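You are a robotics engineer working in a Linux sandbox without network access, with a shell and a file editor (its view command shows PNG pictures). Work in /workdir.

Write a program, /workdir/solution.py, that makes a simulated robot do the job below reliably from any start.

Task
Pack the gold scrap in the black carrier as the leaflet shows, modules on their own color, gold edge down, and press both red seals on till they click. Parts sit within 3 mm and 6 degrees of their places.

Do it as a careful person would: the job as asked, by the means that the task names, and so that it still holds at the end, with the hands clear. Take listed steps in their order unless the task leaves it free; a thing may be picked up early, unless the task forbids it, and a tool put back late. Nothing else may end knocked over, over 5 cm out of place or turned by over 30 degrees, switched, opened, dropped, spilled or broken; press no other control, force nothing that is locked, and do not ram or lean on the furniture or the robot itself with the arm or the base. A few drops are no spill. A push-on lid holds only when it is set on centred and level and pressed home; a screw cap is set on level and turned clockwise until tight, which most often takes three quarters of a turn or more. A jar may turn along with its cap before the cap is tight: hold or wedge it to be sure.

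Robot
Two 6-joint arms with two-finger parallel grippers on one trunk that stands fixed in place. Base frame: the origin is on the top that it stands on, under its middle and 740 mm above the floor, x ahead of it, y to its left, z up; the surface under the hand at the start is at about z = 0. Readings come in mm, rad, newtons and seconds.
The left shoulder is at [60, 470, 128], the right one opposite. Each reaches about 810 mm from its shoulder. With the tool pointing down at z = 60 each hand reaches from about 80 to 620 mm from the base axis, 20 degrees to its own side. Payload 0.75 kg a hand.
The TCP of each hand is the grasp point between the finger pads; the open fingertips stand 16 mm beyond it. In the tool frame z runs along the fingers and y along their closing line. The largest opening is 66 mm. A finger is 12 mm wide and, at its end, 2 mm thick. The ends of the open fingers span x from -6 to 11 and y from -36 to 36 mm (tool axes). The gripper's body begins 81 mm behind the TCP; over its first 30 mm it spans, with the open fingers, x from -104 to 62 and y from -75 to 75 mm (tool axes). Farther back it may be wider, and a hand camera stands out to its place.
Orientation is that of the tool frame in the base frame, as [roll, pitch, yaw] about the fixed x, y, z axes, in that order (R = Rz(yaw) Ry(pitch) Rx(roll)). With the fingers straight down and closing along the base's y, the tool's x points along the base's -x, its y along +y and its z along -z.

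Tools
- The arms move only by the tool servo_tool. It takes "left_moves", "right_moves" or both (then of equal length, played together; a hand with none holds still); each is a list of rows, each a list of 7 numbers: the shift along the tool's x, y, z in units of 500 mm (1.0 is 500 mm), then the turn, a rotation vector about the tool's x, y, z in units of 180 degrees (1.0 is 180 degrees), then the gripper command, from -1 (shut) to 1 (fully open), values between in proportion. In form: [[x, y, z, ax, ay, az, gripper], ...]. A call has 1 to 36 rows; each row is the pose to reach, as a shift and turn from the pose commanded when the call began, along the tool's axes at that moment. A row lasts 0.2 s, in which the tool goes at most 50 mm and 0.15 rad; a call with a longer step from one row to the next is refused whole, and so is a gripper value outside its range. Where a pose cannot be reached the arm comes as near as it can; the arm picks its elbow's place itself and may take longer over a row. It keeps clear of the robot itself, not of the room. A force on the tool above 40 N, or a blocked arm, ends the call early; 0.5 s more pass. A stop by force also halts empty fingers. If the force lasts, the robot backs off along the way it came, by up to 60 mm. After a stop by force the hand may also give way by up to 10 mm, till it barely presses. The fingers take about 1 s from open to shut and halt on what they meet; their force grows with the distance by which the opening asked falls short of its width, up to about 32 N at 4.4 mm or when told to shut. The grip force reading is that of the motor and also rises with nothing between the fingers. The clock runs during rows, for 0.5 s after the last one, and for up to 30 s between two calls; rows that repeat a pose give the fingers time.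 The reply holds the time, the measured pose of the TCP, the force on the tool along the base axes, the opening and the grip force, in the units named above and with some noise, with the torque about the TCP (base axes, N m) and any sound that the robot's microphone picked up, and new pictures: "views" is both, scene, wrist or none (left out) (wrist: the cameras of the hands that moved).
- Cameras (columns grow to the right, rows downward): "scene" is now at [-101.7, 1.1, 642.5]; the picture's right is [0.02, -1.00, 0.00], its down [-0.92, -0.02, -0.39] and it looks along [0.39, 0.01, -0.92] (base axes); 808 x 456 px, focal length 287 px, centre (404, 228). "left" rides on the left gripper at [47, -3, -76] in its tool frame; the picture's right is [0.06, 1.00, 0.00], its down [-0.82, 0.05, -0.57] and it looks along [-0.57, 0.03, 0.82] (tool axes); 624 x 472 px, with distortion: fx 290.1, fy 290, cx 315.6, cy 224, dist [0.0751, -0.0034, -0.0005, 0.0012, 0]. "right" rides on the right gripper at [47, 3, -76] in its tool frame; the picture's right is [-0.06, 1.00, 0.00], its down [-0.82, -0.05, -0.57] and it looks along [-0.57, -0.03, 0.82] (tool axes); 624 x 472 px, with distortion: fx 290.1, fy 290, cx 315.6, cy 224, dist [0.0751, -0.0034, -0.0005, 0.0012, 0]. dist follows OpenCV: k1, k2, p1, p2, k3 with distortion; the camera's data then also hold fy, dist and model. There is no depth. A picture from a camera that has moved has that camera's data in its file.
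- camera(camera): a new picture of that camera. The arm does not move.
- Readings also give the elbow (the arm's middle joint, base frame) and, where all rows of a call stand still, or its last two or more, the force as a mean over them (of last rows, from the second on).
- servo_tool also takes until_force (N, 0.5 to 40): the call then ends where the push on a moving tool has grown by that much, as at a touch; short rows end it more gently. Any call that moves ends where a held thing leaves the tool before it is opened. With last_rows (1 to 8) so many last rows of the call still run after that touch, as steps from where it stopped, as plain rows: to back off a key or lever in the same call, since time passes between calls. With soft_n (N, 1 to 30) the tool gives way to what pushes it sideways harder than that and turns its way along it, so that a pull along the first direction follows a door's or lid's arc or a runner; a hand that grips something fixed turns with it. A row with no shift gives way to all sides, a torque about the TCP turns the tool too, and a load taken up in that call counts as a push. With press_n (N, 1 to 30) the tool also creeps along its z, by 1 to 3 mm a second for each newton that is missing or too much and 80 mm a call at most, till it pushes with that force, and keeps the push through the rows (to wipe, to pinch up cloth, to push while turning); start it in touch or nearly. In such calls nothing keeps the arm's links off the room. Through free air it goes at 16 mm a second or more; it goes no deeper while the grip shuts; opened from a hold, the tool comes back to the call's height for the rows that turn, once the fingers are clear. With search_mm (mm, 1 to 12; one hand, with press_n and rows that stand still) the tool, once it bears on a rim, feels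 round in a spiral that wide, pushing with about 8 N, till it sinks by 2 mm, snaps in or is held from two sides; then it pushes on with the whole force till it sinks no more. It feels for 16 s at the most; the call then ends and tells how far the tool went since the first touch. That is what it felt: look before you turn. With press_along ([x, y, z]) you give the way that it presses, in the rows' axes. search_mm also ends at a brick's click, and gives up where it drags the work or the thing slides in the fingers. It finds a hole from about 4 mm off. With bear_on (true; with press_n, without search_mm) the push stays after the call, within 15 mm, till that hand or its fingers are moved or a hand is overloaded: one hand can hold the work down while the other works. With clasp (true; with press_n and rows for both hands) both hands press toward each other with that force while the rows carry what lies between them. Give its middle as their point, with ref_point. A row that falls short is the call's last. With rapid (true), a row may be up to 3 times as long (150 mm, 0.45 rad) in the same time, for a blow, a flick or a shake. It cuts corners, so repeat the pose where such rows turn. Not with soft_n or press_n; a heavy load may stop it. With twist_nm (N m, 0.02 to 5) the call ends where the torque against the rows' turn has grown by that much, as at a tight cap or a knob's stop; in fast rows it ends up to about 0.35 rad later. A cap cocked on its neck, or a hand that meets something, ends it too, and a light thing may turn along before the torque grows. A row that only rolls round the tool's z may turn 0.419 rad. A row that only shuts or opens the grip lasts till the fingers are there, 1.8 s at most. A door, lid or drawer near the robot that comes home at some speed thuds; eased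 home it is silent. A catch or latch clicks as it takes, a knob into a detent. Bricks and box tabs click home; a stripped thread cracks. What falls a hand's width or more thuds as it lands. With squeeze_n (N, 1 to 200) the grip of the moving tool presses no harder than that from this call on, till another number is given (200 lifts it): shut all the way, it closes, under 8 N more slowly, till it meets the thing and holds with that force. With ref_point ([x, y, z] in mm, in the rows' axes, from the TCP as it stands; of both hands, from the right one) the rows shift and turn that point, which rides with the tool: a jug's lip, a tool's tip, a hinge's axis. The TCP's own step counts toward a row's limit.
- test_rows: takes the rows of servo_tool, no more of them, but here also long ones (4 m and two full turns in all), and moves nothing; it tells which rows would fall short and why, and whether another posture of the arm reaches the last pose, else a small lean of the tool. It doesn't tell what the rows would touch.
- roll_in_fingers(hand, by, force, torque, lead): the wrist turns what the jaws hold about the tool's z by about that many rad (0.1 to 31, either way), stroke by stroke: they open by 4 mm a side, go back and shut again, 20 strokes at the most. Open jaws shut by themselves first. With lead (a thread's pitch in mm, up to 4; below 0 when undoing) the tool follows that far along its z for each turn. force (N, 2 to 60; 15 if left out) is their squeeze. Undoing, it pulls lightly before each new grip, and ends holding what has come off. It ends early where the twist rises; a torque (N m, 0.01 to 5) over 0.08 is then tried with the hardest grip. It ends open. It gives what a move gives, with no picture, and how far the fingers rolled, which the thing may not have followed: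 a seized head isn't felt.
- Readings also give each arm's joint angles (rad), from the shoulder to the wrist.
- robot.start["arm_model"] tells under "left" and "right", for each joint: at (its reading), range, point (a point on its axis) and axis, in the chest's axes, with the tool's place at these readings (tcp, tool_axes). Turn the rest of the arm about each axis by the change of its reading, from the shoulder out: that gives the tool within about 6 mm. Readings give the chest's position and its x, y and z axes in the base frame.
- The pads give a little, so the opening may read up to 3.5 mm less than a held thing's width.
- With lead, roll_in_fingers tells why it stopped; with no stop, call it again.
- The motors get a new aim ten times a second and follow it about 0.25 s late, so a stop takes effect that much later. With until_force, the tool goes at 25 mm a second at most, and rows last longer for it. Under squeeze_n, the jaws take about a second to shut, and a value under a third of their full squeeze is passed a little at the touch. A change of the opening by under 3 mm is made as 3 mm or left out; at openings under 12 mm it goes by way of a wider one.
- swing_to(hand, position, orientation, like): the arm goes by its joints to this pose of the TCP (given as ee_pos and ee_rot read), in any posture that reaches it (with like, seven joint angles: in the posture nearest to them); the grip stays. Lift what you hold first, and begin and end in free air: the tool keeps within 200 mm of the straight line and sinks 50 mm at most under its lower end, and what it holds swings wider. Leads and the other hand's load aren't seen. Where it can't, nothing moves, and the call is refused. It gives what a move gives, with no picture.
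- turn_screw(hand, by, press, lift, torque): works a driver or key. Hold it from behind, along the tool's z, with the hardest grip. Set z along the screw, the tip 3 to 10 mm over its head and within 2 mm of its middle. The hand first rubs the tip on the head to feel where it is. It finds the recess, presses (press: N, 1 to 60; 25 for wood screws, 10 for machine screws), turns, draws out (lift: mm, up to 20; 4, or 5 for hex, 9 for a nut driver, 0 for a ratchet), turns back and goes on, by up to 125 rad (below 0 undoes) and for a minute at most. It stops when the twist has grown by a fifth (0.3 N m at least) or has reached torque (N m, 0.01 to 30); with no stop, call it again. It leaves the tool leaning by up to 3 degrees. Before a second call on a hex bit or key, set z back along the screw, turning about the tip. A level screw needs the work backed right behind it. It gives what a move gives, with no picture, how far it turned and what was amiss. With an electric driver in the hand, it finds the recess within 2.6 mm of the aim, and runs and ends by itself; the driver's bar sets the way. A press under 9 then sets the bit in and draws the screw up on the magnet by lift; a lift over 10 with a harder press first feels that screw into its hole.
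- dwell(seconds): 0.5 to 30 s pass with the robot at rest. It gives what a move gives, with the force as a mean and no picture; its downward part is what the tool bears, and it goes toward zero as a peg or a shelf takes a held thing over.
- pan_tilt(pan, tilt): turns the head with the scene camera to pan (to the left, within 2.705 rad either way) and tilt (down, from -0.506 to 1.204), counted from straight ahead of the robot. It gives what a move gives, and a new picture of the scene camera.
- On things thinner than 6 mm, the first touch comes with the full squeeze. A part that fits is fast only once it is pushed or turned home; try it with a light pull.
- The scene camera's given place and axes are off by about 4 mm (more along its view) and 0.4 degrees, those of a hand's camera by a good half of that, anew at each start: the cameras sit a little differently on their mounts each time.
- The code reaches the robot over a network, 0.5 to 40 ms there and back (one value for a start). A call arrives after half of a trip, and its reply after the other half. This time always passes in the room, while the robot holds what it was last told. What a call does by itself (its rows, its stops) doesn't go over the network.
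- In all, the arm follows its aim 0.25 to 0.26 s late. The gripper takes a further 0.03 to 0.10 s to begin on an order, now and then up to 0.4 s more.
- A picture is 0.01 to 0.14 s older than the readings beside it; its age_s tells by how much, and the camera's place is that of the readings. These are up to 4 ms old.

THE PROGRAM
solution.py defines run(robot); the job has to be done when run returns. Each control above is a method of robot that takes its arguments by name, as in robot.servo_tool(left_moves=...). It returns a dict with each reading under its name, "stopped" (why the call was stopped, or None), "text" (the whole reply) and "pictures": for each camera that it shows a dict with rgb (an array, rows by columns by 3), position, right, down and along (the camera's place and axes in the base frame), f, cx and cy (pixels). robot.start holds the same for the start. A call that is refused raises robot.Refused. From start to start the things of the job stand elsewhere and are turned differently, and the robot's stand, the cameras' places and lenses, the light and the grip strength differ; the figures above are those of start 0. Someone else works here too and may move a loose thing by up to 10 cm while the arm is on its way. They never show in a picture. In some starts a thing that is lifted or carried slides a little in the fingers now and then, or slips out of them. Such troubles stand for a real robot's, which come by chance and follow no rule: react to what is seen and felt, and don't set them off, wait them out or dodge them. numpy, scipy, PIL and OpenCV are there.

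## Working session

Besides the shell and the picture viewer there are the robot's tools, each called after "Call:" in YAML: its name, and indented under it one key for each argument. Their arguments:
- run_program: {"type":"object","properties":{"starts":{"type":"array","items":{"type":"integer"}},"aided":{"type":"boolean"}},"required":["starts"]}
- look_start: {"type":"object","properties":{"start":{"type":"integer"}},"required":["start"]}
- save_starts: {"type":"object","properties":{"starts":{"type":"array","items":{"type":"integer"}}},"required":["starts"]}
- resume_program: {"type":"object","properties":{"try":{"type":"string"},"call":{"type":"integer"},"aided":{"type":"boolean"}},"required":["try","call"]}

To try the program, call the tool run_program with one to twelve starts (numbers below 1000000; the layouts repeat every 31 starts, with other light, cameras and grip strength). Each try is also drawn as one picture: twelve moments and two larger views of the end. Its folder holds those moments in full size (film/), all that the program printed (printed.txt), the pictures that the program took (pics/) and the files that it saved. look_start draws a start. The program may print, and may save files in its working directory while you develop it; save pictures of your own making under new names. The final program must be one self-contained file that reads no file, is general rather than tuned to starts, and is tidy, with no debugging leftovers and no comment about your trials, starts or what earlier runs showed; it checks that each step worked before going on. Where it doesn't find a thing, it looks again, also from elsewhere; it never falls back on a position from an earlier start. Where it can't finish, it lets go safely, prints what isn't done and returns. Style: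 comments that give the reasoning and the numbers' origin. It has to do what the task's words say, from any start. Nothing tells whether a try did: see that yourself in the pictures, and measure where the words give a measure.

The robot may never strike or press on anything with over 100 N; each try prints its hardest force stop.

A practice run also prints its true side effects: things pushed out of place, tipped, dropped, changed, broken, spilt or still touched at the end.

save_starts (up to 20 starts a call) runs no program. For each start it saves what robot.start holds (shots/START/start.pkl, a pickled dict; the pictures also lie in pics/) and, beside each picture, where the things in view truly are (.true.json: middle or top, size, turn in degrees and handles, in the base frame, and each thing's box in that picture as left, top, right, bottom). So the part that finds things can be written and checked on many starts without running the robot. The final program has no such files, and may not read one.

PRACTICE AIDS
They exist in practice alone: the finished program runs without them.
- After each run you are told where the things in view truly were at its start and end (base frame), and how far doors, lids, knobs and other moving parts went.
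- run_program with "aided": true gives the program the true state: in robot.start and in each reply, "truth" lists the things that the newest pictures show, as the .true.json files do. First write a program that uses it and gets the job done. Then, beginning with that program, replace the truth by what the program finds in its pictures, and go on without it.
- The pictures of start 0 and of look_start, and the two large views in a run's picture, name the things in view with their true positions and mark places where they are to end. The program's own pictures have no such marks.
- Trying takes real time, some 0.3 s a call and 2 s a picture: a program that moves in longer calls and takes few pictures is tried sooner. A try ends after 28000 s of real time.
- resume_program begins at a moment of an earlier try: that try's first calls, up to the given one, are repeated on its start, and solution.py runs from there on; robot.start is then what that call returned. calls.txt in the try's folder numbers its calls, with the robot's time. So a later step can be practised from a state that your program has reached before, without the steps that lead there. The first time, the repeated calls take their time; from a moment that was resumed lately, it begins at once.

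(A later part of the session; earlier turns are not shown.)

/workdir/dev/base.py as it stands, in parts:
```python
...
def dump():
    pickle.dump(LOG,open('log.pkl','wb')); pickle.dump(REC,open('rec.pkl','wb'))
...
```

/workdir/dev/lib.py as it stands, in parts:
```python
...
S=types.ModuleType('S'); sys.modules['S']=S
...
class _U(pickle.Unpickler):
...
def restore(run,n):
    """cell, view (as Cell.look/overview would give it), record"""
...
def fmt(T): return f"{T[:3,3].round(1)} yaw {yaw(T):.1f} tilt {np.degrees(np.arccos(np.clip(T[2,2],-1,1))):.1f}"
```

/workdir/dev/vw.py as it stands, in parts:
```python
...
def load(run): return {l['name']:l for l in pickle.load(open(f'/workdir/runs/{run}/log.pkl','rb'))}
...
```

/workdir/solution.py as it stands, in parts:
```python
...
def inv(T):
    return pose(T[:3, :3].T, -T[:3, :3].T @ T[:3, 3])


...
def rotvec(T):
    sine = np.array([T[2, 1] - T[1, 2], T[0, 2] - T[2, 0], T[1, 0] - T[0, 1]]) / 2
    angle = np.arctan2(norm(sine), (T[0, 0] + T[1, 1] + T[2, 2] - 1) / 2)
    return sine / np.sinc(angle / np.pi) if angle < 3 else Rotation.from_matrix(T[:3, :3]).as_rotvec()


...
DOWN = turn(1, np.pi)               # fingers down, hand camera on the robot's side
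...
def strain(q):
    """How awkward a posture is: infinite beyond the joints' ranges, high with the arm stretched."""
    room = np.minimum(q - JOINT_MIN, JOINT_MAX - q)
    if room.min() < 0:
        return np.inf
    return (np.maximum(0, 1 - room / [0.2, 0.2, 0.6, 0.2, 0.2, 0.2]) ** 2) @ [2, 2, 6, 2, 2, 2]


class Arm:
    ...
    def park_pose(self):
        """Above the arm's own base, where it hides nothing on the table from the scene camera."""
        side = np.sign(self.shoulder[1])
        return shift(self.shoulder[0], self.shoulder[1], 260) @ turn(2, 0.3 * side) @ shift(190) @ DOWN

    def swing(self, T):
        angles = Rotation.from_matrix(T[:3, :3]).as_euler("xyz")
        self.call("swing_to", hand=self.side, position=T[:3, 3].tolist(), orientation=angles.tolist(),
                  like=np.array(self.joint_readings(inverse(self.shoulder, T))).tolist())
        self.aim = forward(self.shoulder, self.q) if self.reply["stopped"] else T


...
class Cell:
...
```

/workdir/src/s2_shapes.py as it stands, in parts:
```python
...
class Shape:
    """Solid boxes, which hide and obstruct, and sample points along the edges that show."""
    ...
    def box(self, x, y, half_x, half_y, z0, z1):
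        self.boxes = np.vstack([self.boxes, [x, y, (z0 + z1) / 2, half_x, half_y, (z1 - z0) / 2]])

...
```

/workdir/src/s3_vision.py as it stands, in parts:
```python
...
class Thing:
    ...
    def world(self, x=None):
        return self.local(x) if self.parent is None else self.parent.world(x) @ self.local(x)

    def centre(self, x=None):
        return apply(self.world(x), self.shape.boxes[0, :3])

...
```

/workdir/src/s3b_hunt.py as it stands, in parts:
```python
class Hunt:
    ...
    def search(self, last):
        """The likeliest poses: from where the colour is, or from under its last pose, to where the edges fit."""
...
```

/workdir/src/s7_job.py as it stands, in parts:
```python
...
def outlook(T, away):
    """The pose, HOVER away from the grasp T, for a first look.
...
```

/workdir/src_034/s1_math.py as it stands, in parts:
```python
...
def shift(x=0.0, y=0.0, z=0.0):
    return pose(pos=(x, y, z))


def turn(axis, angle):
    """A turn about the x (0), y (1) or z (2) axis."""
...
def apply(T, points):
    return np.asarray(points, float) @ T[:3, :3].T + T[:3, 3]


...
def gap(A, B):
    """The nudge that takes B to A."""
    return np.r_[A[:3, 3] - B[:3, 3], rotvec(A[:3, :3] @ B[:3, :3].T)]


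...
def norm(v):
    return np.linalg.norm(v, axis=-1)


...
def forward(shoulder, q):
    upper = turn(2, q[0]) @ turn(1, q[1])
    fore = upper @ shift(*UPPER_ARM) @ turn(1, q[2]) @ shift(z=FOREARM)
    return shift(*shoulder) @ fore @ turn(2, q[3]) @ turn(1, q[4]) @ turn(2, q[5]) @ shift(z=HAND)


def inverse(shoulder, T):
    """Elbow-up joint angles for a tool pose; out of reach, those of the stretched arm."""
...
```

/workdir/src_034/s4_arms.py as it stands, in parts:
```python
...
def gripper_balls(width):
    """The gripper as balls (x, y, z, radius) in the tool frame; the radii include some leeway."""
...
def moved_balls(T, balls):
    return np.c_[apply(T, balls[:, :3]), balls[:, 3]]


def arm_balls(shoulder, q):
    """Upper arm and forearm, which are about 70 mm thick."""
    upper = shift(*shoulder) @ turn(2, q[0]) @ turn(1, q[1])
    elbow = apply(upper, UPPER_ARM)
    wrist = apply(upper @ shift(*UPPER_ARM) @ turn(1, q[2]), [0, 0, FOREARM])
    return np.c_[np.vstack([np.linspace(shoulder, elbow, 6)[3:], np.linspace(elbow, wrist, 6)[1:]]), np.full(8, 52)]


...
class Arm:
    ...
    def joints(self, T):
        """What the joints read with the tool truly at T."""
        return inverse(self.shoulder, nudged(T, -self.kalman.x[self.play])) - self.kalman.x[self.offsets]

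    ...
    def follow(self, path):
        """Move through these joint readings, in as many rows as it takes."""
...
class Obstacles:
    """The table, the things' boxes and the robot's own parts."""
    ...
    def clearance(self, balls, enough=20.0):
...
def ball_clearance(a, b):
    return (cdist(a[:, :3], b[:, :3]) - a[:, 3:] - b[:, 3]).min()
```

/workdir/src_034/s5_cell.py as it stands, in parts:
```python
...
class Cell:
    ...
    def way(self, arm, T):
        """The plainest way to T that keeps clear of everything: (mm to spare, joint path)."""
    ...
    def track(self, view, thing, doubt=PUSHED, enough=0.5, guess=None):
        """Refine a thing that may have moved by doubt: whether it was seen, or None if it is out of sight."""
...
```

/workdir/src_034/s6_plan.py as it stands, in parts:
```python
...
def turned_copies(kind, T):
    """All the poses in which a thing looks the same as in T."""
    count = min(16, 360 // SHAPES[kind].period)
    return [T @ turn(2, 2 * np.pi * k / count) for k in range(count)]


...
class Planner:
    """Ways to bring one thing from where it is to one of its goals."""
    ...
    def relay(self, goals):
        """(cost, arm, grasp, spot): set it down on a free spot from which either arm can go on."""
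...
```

```bash
cd /workdir/dev && cat > t43.py <<'EOF'
from lib import *
for n in (145,146,147,148,149,150,151,152):
    c,v,d=restore('035_start129',n)
    a=c.arms[1]
    print(n,d['call'],'q',a.q,'aimq',S.inverse(a.shoulder,a.aim),'gap',S.gap(a.aim,S.forward(a.shoulder,a.q)))
c,v,d=restore('035_start129',147)
a=c.arms[1]
th=[t for t in c.things if t.kind=='large chip'][0]
print(fmt(th.world()))
EOF
python3 t43.py; cat ../runs/035_start129/printed.txt | head -30; cat resume.py | head -40; grep -h -o -E "!! .{0,200}" ../runs/03*/log.txt | sed -E 's/[0-9.]+/N/g' | sort | uniq -c | sort -rn | head -20
```

```text
145 497 q [ 0.73  0.27  1.49 -0.02  1.44  0.44] aimq [ 0.88  0.41  1.23 -0.    1.5   0.16] gap [-12.91  85.06  13.87   0.05  -0.02   0.43]
146 500 q [ 0.94  0.64  1.09 -0.35  1.83  2.38] aimq [ 1.12  0.7   0.96 -0.44  1.77  2.13] gap [-34.02  80.36   1.35   0.02  -0.     0.43]
147 503 q [ 1.25  0.37  1.7  -0.69  1.54  2.21] aimq [ 1.37  0.31  1.78 -0.82  1.31  2.03] gap [-16.69  48.     0.65   0.02  -0.     0.44]
148 506 q [ 0.72  0.26  1.71 -0.11  1.04  0.49] aimq [ 0.86  0.41  1.47 -0.04  1.09  0.16] gap [-14.52  96.5    0.63   0.02  -0.     0.43]
149 515 q [ 0.76  0.17  1.87 -0.24  0.83 -2.52] aimq [ 0.88  0.3   1.68 -0.09  0.82 -2.92] gap [-15.75  94.13  -0.19   0.02  -0.     0.44]
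150 523 q [ 0.53  0.3   1.67  0.36  1.12 -1.47] aimq [ 0.71  0.52  1.32  0.36  1.32 -1.67] gap [-17.12  96.37   0.12   0.02  -0.     0.43]
151 531 q [0.59 0.32 1.62 0.17 1.17 1.83] aimq [0.77 0.52 1.29 0.18 1.33 1.58] gap [-15.87 100.53  -0.56   0.02   0.     0.44]
152 533 q [ 0.73  0.32  1.38 -0.01  1.48  1.84] aimq [ 0.89  0.49  1.09 -0.    1.56  1.57] gap [-22.43  93.29   4.45   0.03  -0.01   0.44]
[377.1 -89.4  99.7] yaw 40.7 tilt 3.2
the blue module does not go down into its place
the right arm was stopped: dropped on purpose: left the tool
the large chip has slipped out
the right arm was stopped: dropped on purpose: left the tool
the large chip has slipped out
the right hand does not settle where it should
the right hand does not settle where it should
the right hand does not settle where it should
the large chip is not where it was
the small chip is not where it was
the right arm was stopped: dropped on purpose: left the tool
the small chip has slipped out
the right arm was stopped: dropped on purpose: left the tool
the small chip has slipped out
the small chip is not where it was
Packed and sealed.

# ---- resume from a saved look ----
class _U(pickle.Unpickler):
    def persistent_load(s, p):
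        if p == 'robot': return None
        k, n = p.split(' ', 1)
        return globals()[n] if k == 'class' else SHAPES.get(n)
def _resumed(robot, folder, look):
    d = _U(open(f'/workdir/runs/{folder}/st{look:03d}.pkl', 'rb')).load(); cell = d['cell']
    cell.robot = robot; _D['cell'] = cell; _D['n'] = look; _D['calls'] = d['call']
    for a in cell.arms: a.call = cell.call; a.reply = robot.start; a.shape = gripper_shape(a.width)
    p = Packer.__new__(Packer); p.cell, p.kalman, p.watchers, p.setbacks = cell, cell.kalman, [], 0
    p.steps = list(STEPS)[sum(t.packed for t in cell.things):]
    return p
def _carry_on(p):
    cell = p.cell
    while p.steps:
        kind, seat = p.steps[0]
        goal = (cell.carrier.world() @ seat)[:3, 3]
        thing = min((t for t in cell.all(kind) if not t.packed), key=lambda t: (t.lost, norm(t.centre() - goal)))
        cell.clicked = False
        p.persist(p.pack, thing, seat)
        p.steps.pop(0)
    p.finish()
     88 !! servo_tool None ['heard: snap']
     13 !! servo_tool stopped in row N (right hand): the held thing left the tool; the commanded pose is now the measured one []
     10 !! servo_tool None ['heard: thud']
      3 !! servo_tool stopped in row N (left hand): the force on the tool passed its limit at N N (the readings are from after the stop); the commanded pose is now the measured one []
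      1 !! servo_tool stopped in row N (right hand): the arm was blocked (hand on the robot's body); the commanded pose is now the measured one ["right hand out of reach, approached as far as the arm can: row N 
      1 !! servo_tool stopped in row N (left hand): the held thing left the tool; the commanded pose is now the measured one []
      1 !! servo_tool None ["right hand out of reach, approached as far as the arm can: row N (row N: the arm would meet the robot's body; short by N mm and N rad)"]
```

```bash
cd /workdir/dev && cat > t43.py <<'EOF'
from lib import *
c,v,d=restore('035_start125',200)
a=c.arms[1]
th=[t for t in c.things if t.kind=='small chip' and not t.packed]
print([fmt(t.world()) for t in th])
t=min(th,key=lambda t:S.norm(t.centre()-[95,-240,0]))
P=S.Planner(c,t)
seat=S.shift(99,-38,13.4)
goals=S.turned_copies(t.kind,c.carrier.world()@seat)
pl=P.relay(goals); print(pl[0],pl[1].side,pl[2].T)
T=t.world()@pl[2].T
goal=S.outlook(T,S.UP)
print('q now',a.q,'goal',a.joints(goal))
sp,path=c.way(a,goal); print(sp); 
for p in path: print(p)
allp=[a.q]+path
steps=np.vstack([np.linspace(p,q,12) for p,q in zip(allp,allp[1:])])
g=S.gripper_balls(66.)
for q in steps:
    T=S.forward(a.shoulder,q); hb=S.moved_balls(T,g)
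    upper=S.shift(*a.shoulder)@S.turn(2,q[0])@S.turn(1,q[1]); elbow=S.apply(upper,S.UPPER_ARM)
    ub=np.c_[np.linspace(a.shoulder,elbow,8),np.full(8,45)]
    print(q,T[:3,3].round(0),'upper',round(S.ball_clearance(hb,ub)),'fix',round(S.Obstacles(c.fixtures[:1]).clearance(hb,200)))
c,v,d=restore('035_start125',201)
a=c.arms[1]; print(a.q,S.inverse(a.shoulder,a.aim), S.forward(a.shoulder,a.q))
EOF
python3 t43.py; grep -E '^(58[6-9]|59[0-9]) ' ../runs/035_start125/calls.txt
```

```text
['[ 387.1 -223.4   16.1] yaw 8.1 tilt 0.0', '[  94.8 -240.    17.5] yaw -118.0 tilt 90.0']
6.850982993406282 right [[  0.77  -0.     0.64 -12.58]
 [ -0.    -1.    -0.     0.  ]
 [  0.64   0.    -0.77  14.74]
 [  0.     0.     0.     1.  ]]
q now [ 2.08 -0.03  2.39 -0.78  1.42  2.48] goal [ 0.78  0.15  2.14  0.55  1.59 -2.59]
2.0
[ 1.43 -0.24  2.47 -0.12  1.6  -0.05]
[ 0.78  0.15  2.14  0.55  1.59 -2.59]
[ 2.08 -0.03  2.39 -0.78  1.42  2.48] [  91. -241.   97.] upper 96 fix 80
[ 2.02 -0.05  2.4  -0.72  1.44  2.25] [ 101. -256.   95.] upper 91 fix 73
[ 1.96 -0.07  2.4  -0.66  1.45  2.02] [ 109. -271.   94.] upper 83 fix 66
[ 1.91 -0.09  2.41 -0.6   1.47  1.79] [ 115. -286.   94.] upper 78 fix 61
[ 1.85 -0.11  2.42 -0.54  1.49  1.56] [ 119. -301.   93.] upper 75 fix 57
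[ 1.79 -0.13  2.42 -0.48  1.5   1.33] [ 120. -315.   93.] upper 73 fix 54
[ 1.73 -0.15  2.43 -0.42  1.52  1.1 ] [ 120. -328.   92.] upper 72 fix 48
[ 1.67 -0.16  2.44 -0.36  1.54  0.87] [ 118. -341.   93.] upper 71 fix 44
[ 1.61 -0.18  2.45 -0.3   1.55  0.64] [ 114. -352.   93.] upper 63 fix 39
[ 1.55 -0.2   2.45 -0.24  1.57  0.41] [ 109. -361.   94.] upper 57 fix 33
[ 1.49 -0.22  2.46 -0.18  1.59  0.18] [ 103. -369.   96.] upper 54 fix 26
[ 1.43 -0.24  2.47 -0.12  1.6  -0.05] [  97. -376.   98.] upper 42 fix 19
[ 1.43 -0.24  2.47 -0.12  1.6  -0.05] [  97. -376.   98.] upper 42 fix 19
[ 1.37 -0.21  2.44 -0.06  1.6  -0.29] [  92. -367.   96.] upper 46 fix 25
[ 1.31 -0.17  2.41  0.01  1.6  -0.52] [  89. -358.   95.] upper 51 fix 31
[ 1.25 -0.14  2.38  0.07  1.6  -0.75] [  87. -347.   94.] upper 57 fix 39
[ 1.19 -0.1   2.35  0.13  1.6  -0.98] [  86. -335.   93.] upper 64 fix 48
[ 1.13 -0.07  2.32  0.19  1.6  -1.21] [  88. -323.   93.] upper 69 fix 56
[ 1.07 -0.03  2.29  0.25  1.59 -1.44] [  91. -310.   93.] upper 78 fix 56
[ 1.01  0.    2.26  0.31  1.59 -1.67] [  97. -296.   92.] upper 90 fix 56
[ 0.95  0.04  2.23  0.37  1.59 -1.9 ] [ 104. -283.   92.] upper 102 fix 59
[ 0.89  0.07  2.2   0.43  1.59 -2.13] [ 114. -270.   92.] upper 107 fix 63
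[ 0.84  0.11  2.17  0.49  1.59 -2.36] [ 126. -257.   92.] upper 116 fix 69
[ 0.78  0.15  2.14  0.55  1.59 -2.59] [ 140. -245.   93.] upper 121 fix 76
[ 1.58 -0.51  2.38 -0.45  1.59 -0.62] [ 0.69  0.29  2.05  0.57  1.72 -2.66] [[   0.52   -0.73    0.44  146.17]
 [  -0.69   -0.66   -0.28 -335.23]
 [   0.5    -0.16   -0.85  160.34]
 [   0.      0.      0.      1.  ]]
586 1182.6 s servo_tool
587 1182.6 s camera
588 1195.2 s servo_tool
589 1195.9 s servo_tool
590 1198.8 s servo_tool
591 1198.8 s camera
592 1200.1 s servo_tool
593 1202.8 s servo_tool
594 1205.3 s servo_tool
595 1208.1 s servo_tool
596 1218.1 s servo_tool
597 1238.1 s servo_tool
598 1241.0 s servo_tool
599 1241.0 s camera
```

```bash
cd /workdir/dev && cat > t43.py <<'EOF'
from lib import *
c,v,d=restore('035_start125',200)
a=c.arms[1]
th=[t for t in c.things if t.kind=='small chip' and not t.packed]
t=min(th,key=lambda t:S.norm(t.centre()-[95,-240,0]))
print(c.track(v,t,S.PUSHED,0.5), fmt(t.world()))
P=S.Planner(c,t)
seat=S.shift(99,-38,13.4)
goals=S.turned_copies(t.kind,c.carrier.world()@seat)
pl=P.relay(goals); print(pl[0],pl[1].side,pl[2].T)
T=t.world()@pl[2].T
goal=S.outlook(T,S.UP)
print('q now',a.q,'goal',a.joints(goal))
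sp,path=c.way(a,goal); print(sp); 
sent=[]
a.send=lambda aims:(sent.extend(aims),None)[1]
a.follow(path+path[-1:]*2)
g=S.gripper_balls(66.)
for i,T in enumerate(sent):
    q=S.inverse(a.shoulder,T); hb=S.moved_balls(T,g)
    upper=S.shift(*a.shoulder)@S.turn(2,q[0])@S.turn(1,q[1]); elbow=S.apply(upper,S.UPPER_ARM)
    ub=np.c_[np.linspace(a.shoulder,elbow,8),np.full(8,45)]
    print(i+1,q,T[:3,3].round(0),'upper',round(S.ball_clearance(hb,ub)),'fix',round(S.Obstacles(c.fixtures[:1]).clearance(hb,200)))
EOF
python3 t43.py
```

```text
True [  94.2 -240.2   17.5] yaw -20.0 tilt 90.0
5.552183154539792 right [[  0.87  -0.     0.5  -10.6 ]
 [ -0.    -1.    -0.     0.  ]
 [  0.5    0.    -0.87  16.06]
 [  0.     0.     0.     1.  ]]
q now [ 2.08 -0.03  2.39 -0.78  1.42  2.48] goal [ 0.69  0.29  2.05  0.58  1.72 -2.67]
2.0
1 [ 2.05 -0.04  2.38 -0.76  1.43  2.37] [  97. -245.  100.] upper 96 fix 81
2 [ 2.02 -0.05  2.38 -0.73  1.44  2.25] [ 102. -253.   99.] upper 93 fix 77
3 [ 1.99 -0.06  2.39 -0.7   1.45  2.13] [ 107. -261.   98.] upper 90 fix 73
4 [ 1.95 -0.06  2.39 -0.67  1.47  2.02] [ 111. -268.   97.] upper 86 fix 69
5 [ 1.92 -0.07  2.39 -0.64  1.48  1.9 ] [ 115. -276.   97.] upper 84 fix 66
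6 [ 1.89 -0.07  2.39 -0.6   1.49  1.78] [ 118. -284.   96.] upper 81 fix 63
7 [ 1.86 -0.08  2.39 -0.57  1.5   1.67] [ 120. -292.   96.] upper 79 fix 61
8 [ 1.83 -0.09  2.4  -0.54  1.51  1.55] [ 122. -299.   96.] upper 77 fix 60
9 [ 1.8  -0.09  2.4  -0.51  1.52  1.43] [ 123. -307.   96.] upper 77 fix 59
10 [ 1.76 -0.1   2.4  -0.48  1.53  1.32] [ 123. -314.   96.] upper 76 fix 58
11 [ 1.73 -0.1   2.4  -0.45  1.55  1.2 ] [ 124. -321.   96.] upper 75 fix 55
12 [ 1.7  -0.11  2.4  -0.42  1.56  1.08] [ 123. -328.   96.] upper 76 fix 52
13 [ 1.67 -0.12  2.41 -0.39  1.57  0.97] [ 122. -334.   96.] upper 77 fix 49
14 [ 1.64 -0.12  2.41 -0.36  1.58  0.85] [ 121. -340.   96.] upper 75 fix 47
15 [ 1.6  -0.13  2.41 -0.33  1.59  0.73] [ 120. -346.   97.] upper 71 fix 45
16 [ 1.57 -0.14  2.41 -0.29  1.6   0.62] [ 118. -351.   97.] upper 68 fix 41
17 [ 1.54 -0.14  2.41 -0.26  1.61  0.5 ] [ 115. -356.   98.] upper 66 fix 38
18 [ 1.51 -0.15  2.42 -0.23  1.62  0.38] [ 113. -361.   99.] upper 64 fix 34
19 [ 1.48 -0.15  2.42 -0.2   1.64  0.27] [ 110. -365.  100.] upper 60 fix 31
20 [ 1.45 -0.16  2.42 -0.17  1.65  0.15] [ 107. -368.  101.] upper 53 fix 28
21 [ 1.41 -0.17  2.42 -0.14  1.66  0.03] [ 103. -372.  103.] upper 47 fix 24
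22 [ 1.38 -0.17  2.42 -0.11  1.67 -0.09] [ 100. -375.  104.] upper 41 fix 21
23 [ 1.35 -0.15  2.41 -0.08  1.67 -0.19] [  98. -371.  103.] upper 43 fix 24
24 [ 1.32 -0.13  2.39 -0.05  1.67 -0.3 ] [  97. -366.  103.] upper 45 fix 27
25 [ 1.3  -0.11  2.38 -0.02  1.68 -0.41] [  95. -362.  102.] upper 48 fix 30
26 [ 1.27 -0.09  2.36  0.01  1.68 -0.51] [  94. -357.  101.] upper 51 fix 34
27 [ 1.24 -0.08  2.35  0.03  1.68 -0.62] [  94. -352.  101.] upper 54 fix 38
28 [ 1.21 -0.06  2.33  0.06  1.68 -0.73] [  93. -347.  100.] upper 58 fix 42
29 [ 1.18 -0.04  2.31  0.09  1.69 -0.84] [  93. -342.  100.] upper 62 fix 46
30 [ 1.15 -0.02  2.3   0.12  1.69 -0.94] [  94. -337.   99.] upper 66 fix 50
31 [ 1.12  0.    2.28  0.15  1.69 -1.05] [  95. -331.   99.] upper 69 fix 53
32 [ 1.09  0.02  2.27  0.18  1.69 -1.16] [  96. -325.   98.] upper 73 fix 56
33 [ 1.06  0.04  2.25  0.2   1.69 -1.26] [  98. -319.   98.] upper 76 fix 61
34 [ 1.03  0.06  2.24  0.23  1.7  -1.37] [ 100. -313.   97.] upper 80 fix 60
35 [ 1.01  0.08  2.22  0.26  1.7  -1.48] [ 103. -307.   97.] upper 85 fix 59
36 [ 0.98  0.1   2.21  0.29  1.7  -1.59] [ 106. -302.   96.] upper 90 fix 58
37 [ 0.95  0.12  2.19  0.32  1.7  -1.69] [ 109. -296.   96.] upper 95 fix 58
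38 [ 0.92  0.14  2.18  0.35  1.71 -1.8 ] [ 113. -290.   95.] upper 101 fix 58
39 [ 0.89  0.16  2.16  0.37  1.71 -1.91] [ 118. -284.   95.] upper 106 fix 59
40 [ 0.86  0.17  2.15  0.4   1.71 -2.02] [ 123. -278.   94.] upper 108 fix 61
41 [ 0.83  0.19  2.13  0.43  1.71 -2.12] [ 128. -272.   94.] upper 110 fix 62
42 [ 0.8   0.21  2.11  0.46  1.71 -2.23] [ 134. -267.   93.] upper 114 fix 64
43 [ 0.77  0.23  2.1   0.49  1.72 -2.34] [ 141. -262.   93.] upper 118 fix 67
44 [ 0.74  0.25  2.08  0.52  1.72 -2.44] [ 148. -257.   92.] upper 122 fix 70
45 [ 0.71  0.27  2.07  0.55  1.72 -2.55] [ 155. -252.   92.] upper 124 fix 71
46 [ 0.69  0.29  2.05  0.57  1.72 -2.66] [ 163. -247.   91.] upper 118 fix 68
47 [ 0.69  0.29  2.05  0.57  1.72 -2.66] [ 163. -247.   91.] upper 118 fix 68
48 [ 0.69  0.29  2.05  0.57  1.72 -2.66] [ 163. -247.   91.] upper 118 fix 68
```

View /workdir/runs/035_start125/film.png

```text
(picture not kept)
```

```bash
cd /workdir && cat dev/exp.py | head -30; cat > dev/body.py <<'EOF'

def run(robot):
    import pickle
    cell = Cell(robot); R = np.random.default_rng(1); out = []
    for arm in cell.arms: arm.swing(arm.park_pose())
    for arm in cell.arms:
        side = np.sign(arm.shoulder[1]); n = 0
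        while n < 350:
            # hand near its own base or near the trunk
            if R.random() < 0.6:
                a, r = R.uniform(-0.3, 1.9), R.uniform(90, 260); p = arm.shoulder[:2] + r * np.array([np.cos(a), -side * np.sin(a)])
            else:
                a, r = R.uniform(-0.6, 1.9), R.uniform(60, 200); p = r * np.array([np.cos(a), side * np.sin(a)])
            T = shift(*p, R.uniform(15, 250)) @ turn(2, R.uniform(0, 6.3)) @ turn(1, R.uniform(0, 0.7)) @ turn(2, R.uniform(0, 6.3)) @ DOWN
            q = inverse(arm.shoulder, T)
            if strain(q) == np.inf or norm(gap(forward(arm.shoulder, q), T)) > 0.01: continue
            if Obstacles(cell.fixtures).clearance(moved_balls(T, gripper_balls(66.)) + (0, 0, 0, 0), 100) < -5: continue
            # a joint path high up, then down onto the pose
            q0 = inverse(arm.shoulder, arm.aim); hi = q.copy(); hi[1] = min(q[1], 0) - 0.3; hi[2] = 1.7
            qs = list(np.linspace(q0, hi, 8)[1:]) + list(np.linspace(hi, q, 5)[1:])
            rows = [[*(D[:3, 3] / 500), *(rotvec(D) / np.pi), 1] for D in (inv(arm.aim) @ forward(arm.shoulder, x) for x in qs)]
            try: text = robot.test_rows(**{arm.side + "_moves": np.array(rows).tolist()})["text"]
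            except robot.Refused as e: text = 'REFUSED ' + str(e)
            if n < 6: print(text)
            out.append((arm.side, arm.shoulder, np.array(qs), text)); n += 1
    pickle.dump(out, open('body.pkl', 'wb'))
EOF
cat src/s[0-9]*.py dev/body.py > solution.py; python3 -m py_compile solution.py
```

```text
def _run(robot):
    _carry_on(_resumed(robot, *open('/workdir/dev/exp.txt').read().split()[:1], int(open('/workdir/dev/exp.txt').read().split()[1])))
```

Call:
run_program:
  starts: [0]
  aided: true

```text
start 0: the program ran to its end; ended at 17 s after 702 calls; force stops 0; side effects: none; picture: runs/036_start0/film.png
truly, at the start (base frame, mm): shipping carrier middle [310.0, -80.0, 26.0], turned -90.0 degrees; memory module middle [285.0, -331.0, 23.0], turned -90.0 degrees; memory module middle [285.0, -409.0, 23.0], turned -90.0 degrees; memory module middle [285.0, -357.0, 23.0], turned -90.0 degrees; memory module middle [285.0, -435.0, 23.0], turned -90.0 degrees; memory module middle [285.0, -305.0, 23.0], turned -90.0 degrees; memory module middle [285.0, -383.0, 23.0], turned -90.0 degrees; large ceramic chip middle [434.0, -272.0, 20.0], turned -92.0 degrees; large ceramic chip middle [430.0, -415.0, 20.0], turned -90.0 degrees; small ceramic chip middle [429.0, -336.0, 20.0], turned -79.0 degrees; small ceramic chip middle [432.0, -473.0, 20.0], turned -91.0 degrees; keeper bar middle [470.0, -26.0, 8.0], turned -88.0 degrees; carrier lid middle [213.0, 278.0, 37.0], turned -171.0 degrees; press seal middle [181.0, 93.0, 9.0], turned -101.0 degrees; press seal middle [198.0, -75.0, 9.0], turned 100.0 degrees; packing leaflet middle [603.0, -30.0, 133.0], turned -92.0 degrees
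truly, at the end (base frame, mm): shipping carrier middle [310.0, -80.0, 26.0], turned -90.0 degrees; memory module middle [285.0, -331.0, 23.0], turned -90.0 degrees; memory module middle [285.0, -409.0, 23.0], turned -90.0 degrees; memory module middle [285.0, -357.0, 23.0], turned -90.0 degrees; memory module middle [285.0, -435.0, 23.0], turned -90.0 degrees; memory module middle [285.0, -305.0, 23.0], turned -90.0 degrees; memory module middle [285.0, -383.0, 23.0], turned -90.0 degrees; large ceramic chip middle [434.0, -272.0, 20.0], turned -92.0 degrees; large ceramic chip middle [430.0, -415.0, 20.0], turned -90.0 degrees; small ceramic chip middle [429.0, -336.0, 20.0], turned -79.0 degrees; small ceramic chip middle [432.0, -473.0, 20.0], turned -91.0 degrees; keeper bar middle [470.0, -26.0, 8.0], turned -88.0 degrees; carrier lid middle [213.0, 278.0, 37.0], turned -171.0 degrees; press seal middle [181.0, 93.0, 9.0], turned -101.0 degrees; press seal middle [198.0, -75.0, 9.0], turned 100.0 degrees
left hand would fall short: row 5, 6, 7, 8, 9, 10, 11 (row 5: joint 5 at its end (1 is at the shoulder); short by 23.0 mm and 3.299 rad; another posture of the arm reaches the last pose)
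every row is in reach
every row is in reach
left hand would fall short: row 5, 6, 7, 8, 9, 10, 11 (row 5: joint 6 at its end (1 is at the shoulder); short by 20.0 mm and 1.1 rad; another posture of the arm reaches the last pose)
every row is in reach
every row is in reach
every row is in reach
every row is in reach
right hand would fall short: row 5, 6, 7, 8, 9, 10, 11 (row 5: joint 6 at its end (1 is at the shoulder); short by 13.0 mm and 0.75 rad; another posture of the arm reaches the last pose)
every row is in reach
every row is in reach
right hand would fall short: row 5, 6, 7, 8, 9, 10, 11 (row 5: joint 6 at its end (1 is at the shoulder); short by 18.0 mm and 1.326 rad; another posture of the arm reaches the last pose)
```

```bash
cd /workdir/dev && cat > t44.py <<'EOF'
from lib import *
import re,collections
out=pickle.load(open('/workdir/runs/036_start0/body.pkl','rb'))
print(collections.Counter(re.sub(r'[\d.]+','N',(re.findall(r'\(row \d+: ([^;]*)',t) or [t])[0]) for *_,t in out))
g=S.gripper_balls(66.)
def meas(sh,q):
    T=S.forward(sh,q); hb=S.moved_balls(T,g)
    upper=S.shift(*sh)@S.turn(2,q[0])@S.turn(1,q[1]); elbow=S.apply(upper,S.UPPER_ARM)
    ub=np.c_[np.linspace(sh,elbow,12),np.full(12,45)]
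    s=S.Shape(); s.box(*sh[:2],100,100,0,25); s.box(*sh[:2],60,60,0,170)
    tr=S.Shape()
    for half, top in ((54, 45), (40, 110), (32, 700)): tr.box(0,0,half,half,0,top)
    cyl=(S.norm(hb[:,:2]-sh[:2])-hb[:,3])[hb[:,2]-hb[:,3]<200]
    ab=np.vstack([hb,S.arm_balls(sh,q)])
    return S.ball_clearance(hb,ub),S.Obstacles([(S.EYE,s.boxes)]).clearance(hb+(0,0,0,0),300) if hb[:,2].min()>0 else 0,S.Obstacles([(S.EYE,tr.boxes)]).clearance(ab,300),cyl.min() if len(cyl) else 300, (hb[:,2]-hb[:,3]).min()
ok=[];bad=[]
for side,sh,qs,t in out:
    m=re.search(r'\(row (\d+): ([^;]*); short by ([\d.]+) mm and ([\d.]+)',t)
    if 'every row' in t: ok.append((meas(sh,qs[-1]),sh,qs[-1]))
    elif m and 'body' in m[2] or m and 'itself' in m[2]: bad.append((meas(sh,qs[int(m[1])-1]),sh,qs[int(m[1])-1],m[1],m[3],m[4]))
print(len(ok),len(bad))
for b in sorted(bad,key=lambda b:b[0][0]): print(np.array(b[0]).round(0),b[2],b[3:])
A=np.array([o[0] for o in ok]); print('ok mins',A.min(0),np.percentile(A,5,axis=0))
EOF
python3 t44.py | cut -c1-160 | head -120
```

```text
Counter({'every row is in reach': 518, 'joint N at its end (N is at the shoulder)': 130, "the arm can't take that pose from this posture": 35, "the arm would me
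518 17
[ 7.  3. 56. 24. 56.] [-0.34 -0.55  2.62 -0.13  1.33 -2.68] ('11', '19.0', '0.052')
[19.  0. -2. 60. -2.] [ 1.41 -0.53  2.83 -0.25  0.72 -0.66] ('11', '32.0', '0.087')
[19. -5. 22. 64. 22.] [ 0.3  -0.65  2.8   0.08  0.72 -1.77] ('11', '21.0', '0.052')
[20.  2.  2. 63.  2.] [-0.11 -0.43  2.76 -0.01  0.78  1.88] ('11', '35.0', '0.087')
[22.  1. 21. 67. 21.] [ 1.95 -0.38  2.69 -0.37  1.19  0.35] ('11', '24.0', '0.07')
[32. 11. 49. 73. 49.] [ 1.76 -0.56  2.65  0.03  1.    1.79] ('11', '5.0', '0.017')
[32.  5. 34. 73. 34.] [ 0.76 -0.49  2.66  0.11  1.14 -0.87] ('11', '17.0', '0.052')
[33. 15. 60. 70. 60.] [-1.24 -0.53  2.59 -0.27  1.3   1.17] ('11', '14.0', '0.035')
[37.  8. 16. 75. 16.] [ 1.51 -0.46  2.83  0.77  0.57  1.53] ('11', '15.0', '0.035')
[39. 15. 68. 76. 68.] [ 1.32 -0.41  2.54 -0.02  1.44  0.12] ('11', '13.0', '0.035')
[41.  1. 42. 84. 42.] [ 0.31 -0.63  2.71 -0.03  0.97 -0.51] ('11', '5.0', '0.017')
[45.  8. 64. 88. 64.] [ 0.94 -0.28  2.53  0.33  1.49 -0.09] ('11', '15.0', '0.052')
[52. 29. 38. 93. 38.] [-1.91 -0.16  2.44  0.09  1.43 -1.52] ('11', '27.0', '0.087')
[54.  0. -1. 92. -1.] [ 2.3  -0.24  2.77 -0.86  0.74  2.11] ('11', '8.0', '0.017')
[ 57.   1.   3. 101.   3.] [ 0.16 -0.08  2.55  0.43  1.17 -2.03] ('11', '12.0', '0.035')
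[171. 126.  -7. 276. 126.] [ 1.57 -0.09  2.22  1.15  0.29  1.38] ('10', '107.0', '0.244')
[194. 229. -31. 300. 229.] [-1.78 -0.17  1.98  0.36  0.3  -1.12] ('9', '45.0', '0.087')
ok mins [ 17.91  -4.51 -19.2   25.07  -4.79] [45.17  2.88  0.62 79.74 10.54]
```

```bash
cd /workdir/dev && cat > t44.py <<'EOF'
from lib import *
import re,collections,glob,os
out=pickle.load(open('/workdir/runs/036_start0/body.pkl','rb'))
g=S.gripper_balls(66.)
def cyl(sh,q,top=200):
    hb=S.moved_balls(S.forward(sh,q),g)
    d=np.hypot(np.maximum(0,S.norm(hb[:,:2]-sh[:2])),np.maximum(0,hb[:,2]-top))-hb[:,3]
    return d.min()
def trunk(sh,q):
    ab=np.vstack([S.moved_balls(S.forward(sh,q),g),S.arm_balls(sh,q)])
    return (S.norm(ab[:,:2])-ab[:,3]).min()
ok=[];bad=[]
for side,sh,qs,t in out:
    m=re.search(r'\(row (\d+): ([^;]*); short by ([\d.]+) mm and ([\d.]+)',t)
    if 'every row' in t: ok.append((cyl(sh,qs[-1]),trunk(sh,qs[-1])))
    elif m and 'body' in m[2]: q=qs[int(m[1])-1]; bad.append((cyl(sh,q),trunk(sh,q),float(m[3])))
print(np.array(sorted(bad)).round(0).tolist())
ok=np.array(ok); print(np.sort(ok[:,0])[:70].round(0)); print(np.sort(ok[:,1])[:30].round(0))
sh=np.array([60,-470,128.]); print('case',cyl(sh,np.array([1.48,-0.15,2.42,-0.2,1.64,0.27])))
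vals=[]
for run in sorted(glob.glob('/workdir/runs/028_*')+glob.glob('/workdir/runs/03[2-4]_*')):
    fs=sorted(glob.glob(run+'/st*.pkl'))
    lo=[]
    for f in fs[::3]:
        try: d=_U=__import__('lib')._U(open(f,'rb')).load()
        except Exception as e: continue
        lo+= [cyl(a.shoulder,a.q) for a in d['cell'].arms if not a.parked]
    if lo: print(os.path.basename(run),np.sort(lo)[:4].round(0))
EOF
python3 t44.py | cut -c1-400
```

```text
[[27.0, 366.0, 19.0], [60.0, 235.0, 32.0], [63.0, 378.0, 35.0], [64.0, 346.0, 21.0], [67.0, 212.0, 24.0], [70.0, 219.0, 14.0], [73.0, 231.0, 5.0], [73.0, 279.0, 17.0], [75.0, 228.0, 15.0], [76.0, 235.0, 13.0], [84.0, 383.0, 5.0], [88.0, 266.0, 15.0], [92.0, 223.0, 8.0], [93.0, 193.0, 27.0], [101.0, 368.0, 12.0], [243.0, 25.0, 107.0], [289.0, 1.0, 45.0]]
[28. 29. 37. 42. 44. 44. 44. 48. 50. 51. 51. 55. 56. 56. 58. 59. 60. 61. 62. 63. 65. 65. 66. 67. 68. 68. 69. 70. 71. 72. 72. 74. 74. 76. 76. 76. 77. 77. 77. 78. 79. 79. 79. 80. 80. 80. 81. 81. 82.
 82. 82. 83. 83. 83. 84. 84. 85. 85. 86. 88. 88. 88. 88. 88. 89. 89. 89. 90. 90. 91.]
[14. 24. 25. 30. 32. 33. 33. 33. 35. 35. 35. 37. 37. 38. 39. 40. 40. 42. 42. 43. 43. 43. 44. 44. 44. 44. 44. 45. 45. 45.]
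case 93.82004774909387
028_start100 [200. 200. 201. 231.]
028_start101 [162. 162. 162. 162.]
028_start102 [131. 136. 186. 188.]
028_start103 [179. 232. 246. 247.]
028_start104 [149. 183. 198. 232.]
028_start105 [156. 156. 156. 162.]
028_start106 [137. 137. 137. 139.]
028_start107 [157. 178. 206. 206.]
028_start109 [150. 158. 158. 158.]
028_start110 [136. 191. 268. 271.]
028_start111 [173. 185. 190. 198.]
028_start77 [151. 165. 188. 225.]
032_start112 [141. 171. 172. 172.]
032_start113 [223. 226. 227. 227.]
032_start114 [133. 133. 133. 134.]
032_start115 [163. 163. 164. 164.]
032_start116 [130. 139. 160. 180.]
032_start117 [176. 179. 179. 181.]
032_start118 [191. 201. 211. 211.]
032_start119 [161. 177. 177. 177.]
032_start120 [177. 177. 177. 178.]
032_start121 [177. 241. 241. 242.]
032_start122 [178. 195. 196. 196.]
032_start123 [ 99. 116. 143. 170.]
033_start124 [168. 186. 189. 255.]
033_start125 [168. 169. 169. 169.]
033_start126 [130. 135. 188. 239.]
033_start127 [160. 193. 211. 211.]
033_start128 [161. 163. 170. 171.]
033_start129 [152. 152. 152. 152.]
033_start130 [142. 142. 142. 142.]
033_start139 [134. 179. 179. 180.]
033_start22 [164. 164. 164. 164.]
033_start26 [174. 174. 175. 175.]
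033_start49 [130. 139. 177. 190.]
033_start67 [148. 148. 149. 149.]
034_start100 [187. 197. 198. 201.]
034_start119 [163. 176. 176. 176.]
034_start125 [162. 162. 162. 163.]
034_start128 [163. 170. 170. 171.]
034_start129 [65. 67. 92. 94.]
034_start131 [167. 174. 176. 191.]
034_start132 [162. 162. 162. 162.]
034_start133 [129. 135. 183. 185.]
034_start134 [193. 193. 195. 198.]
034_start135 [187. 196. 197. 197.]
034_start139 [207. 224. 224. 224.]
034_start26 [171. 172. 172. 173.]
```

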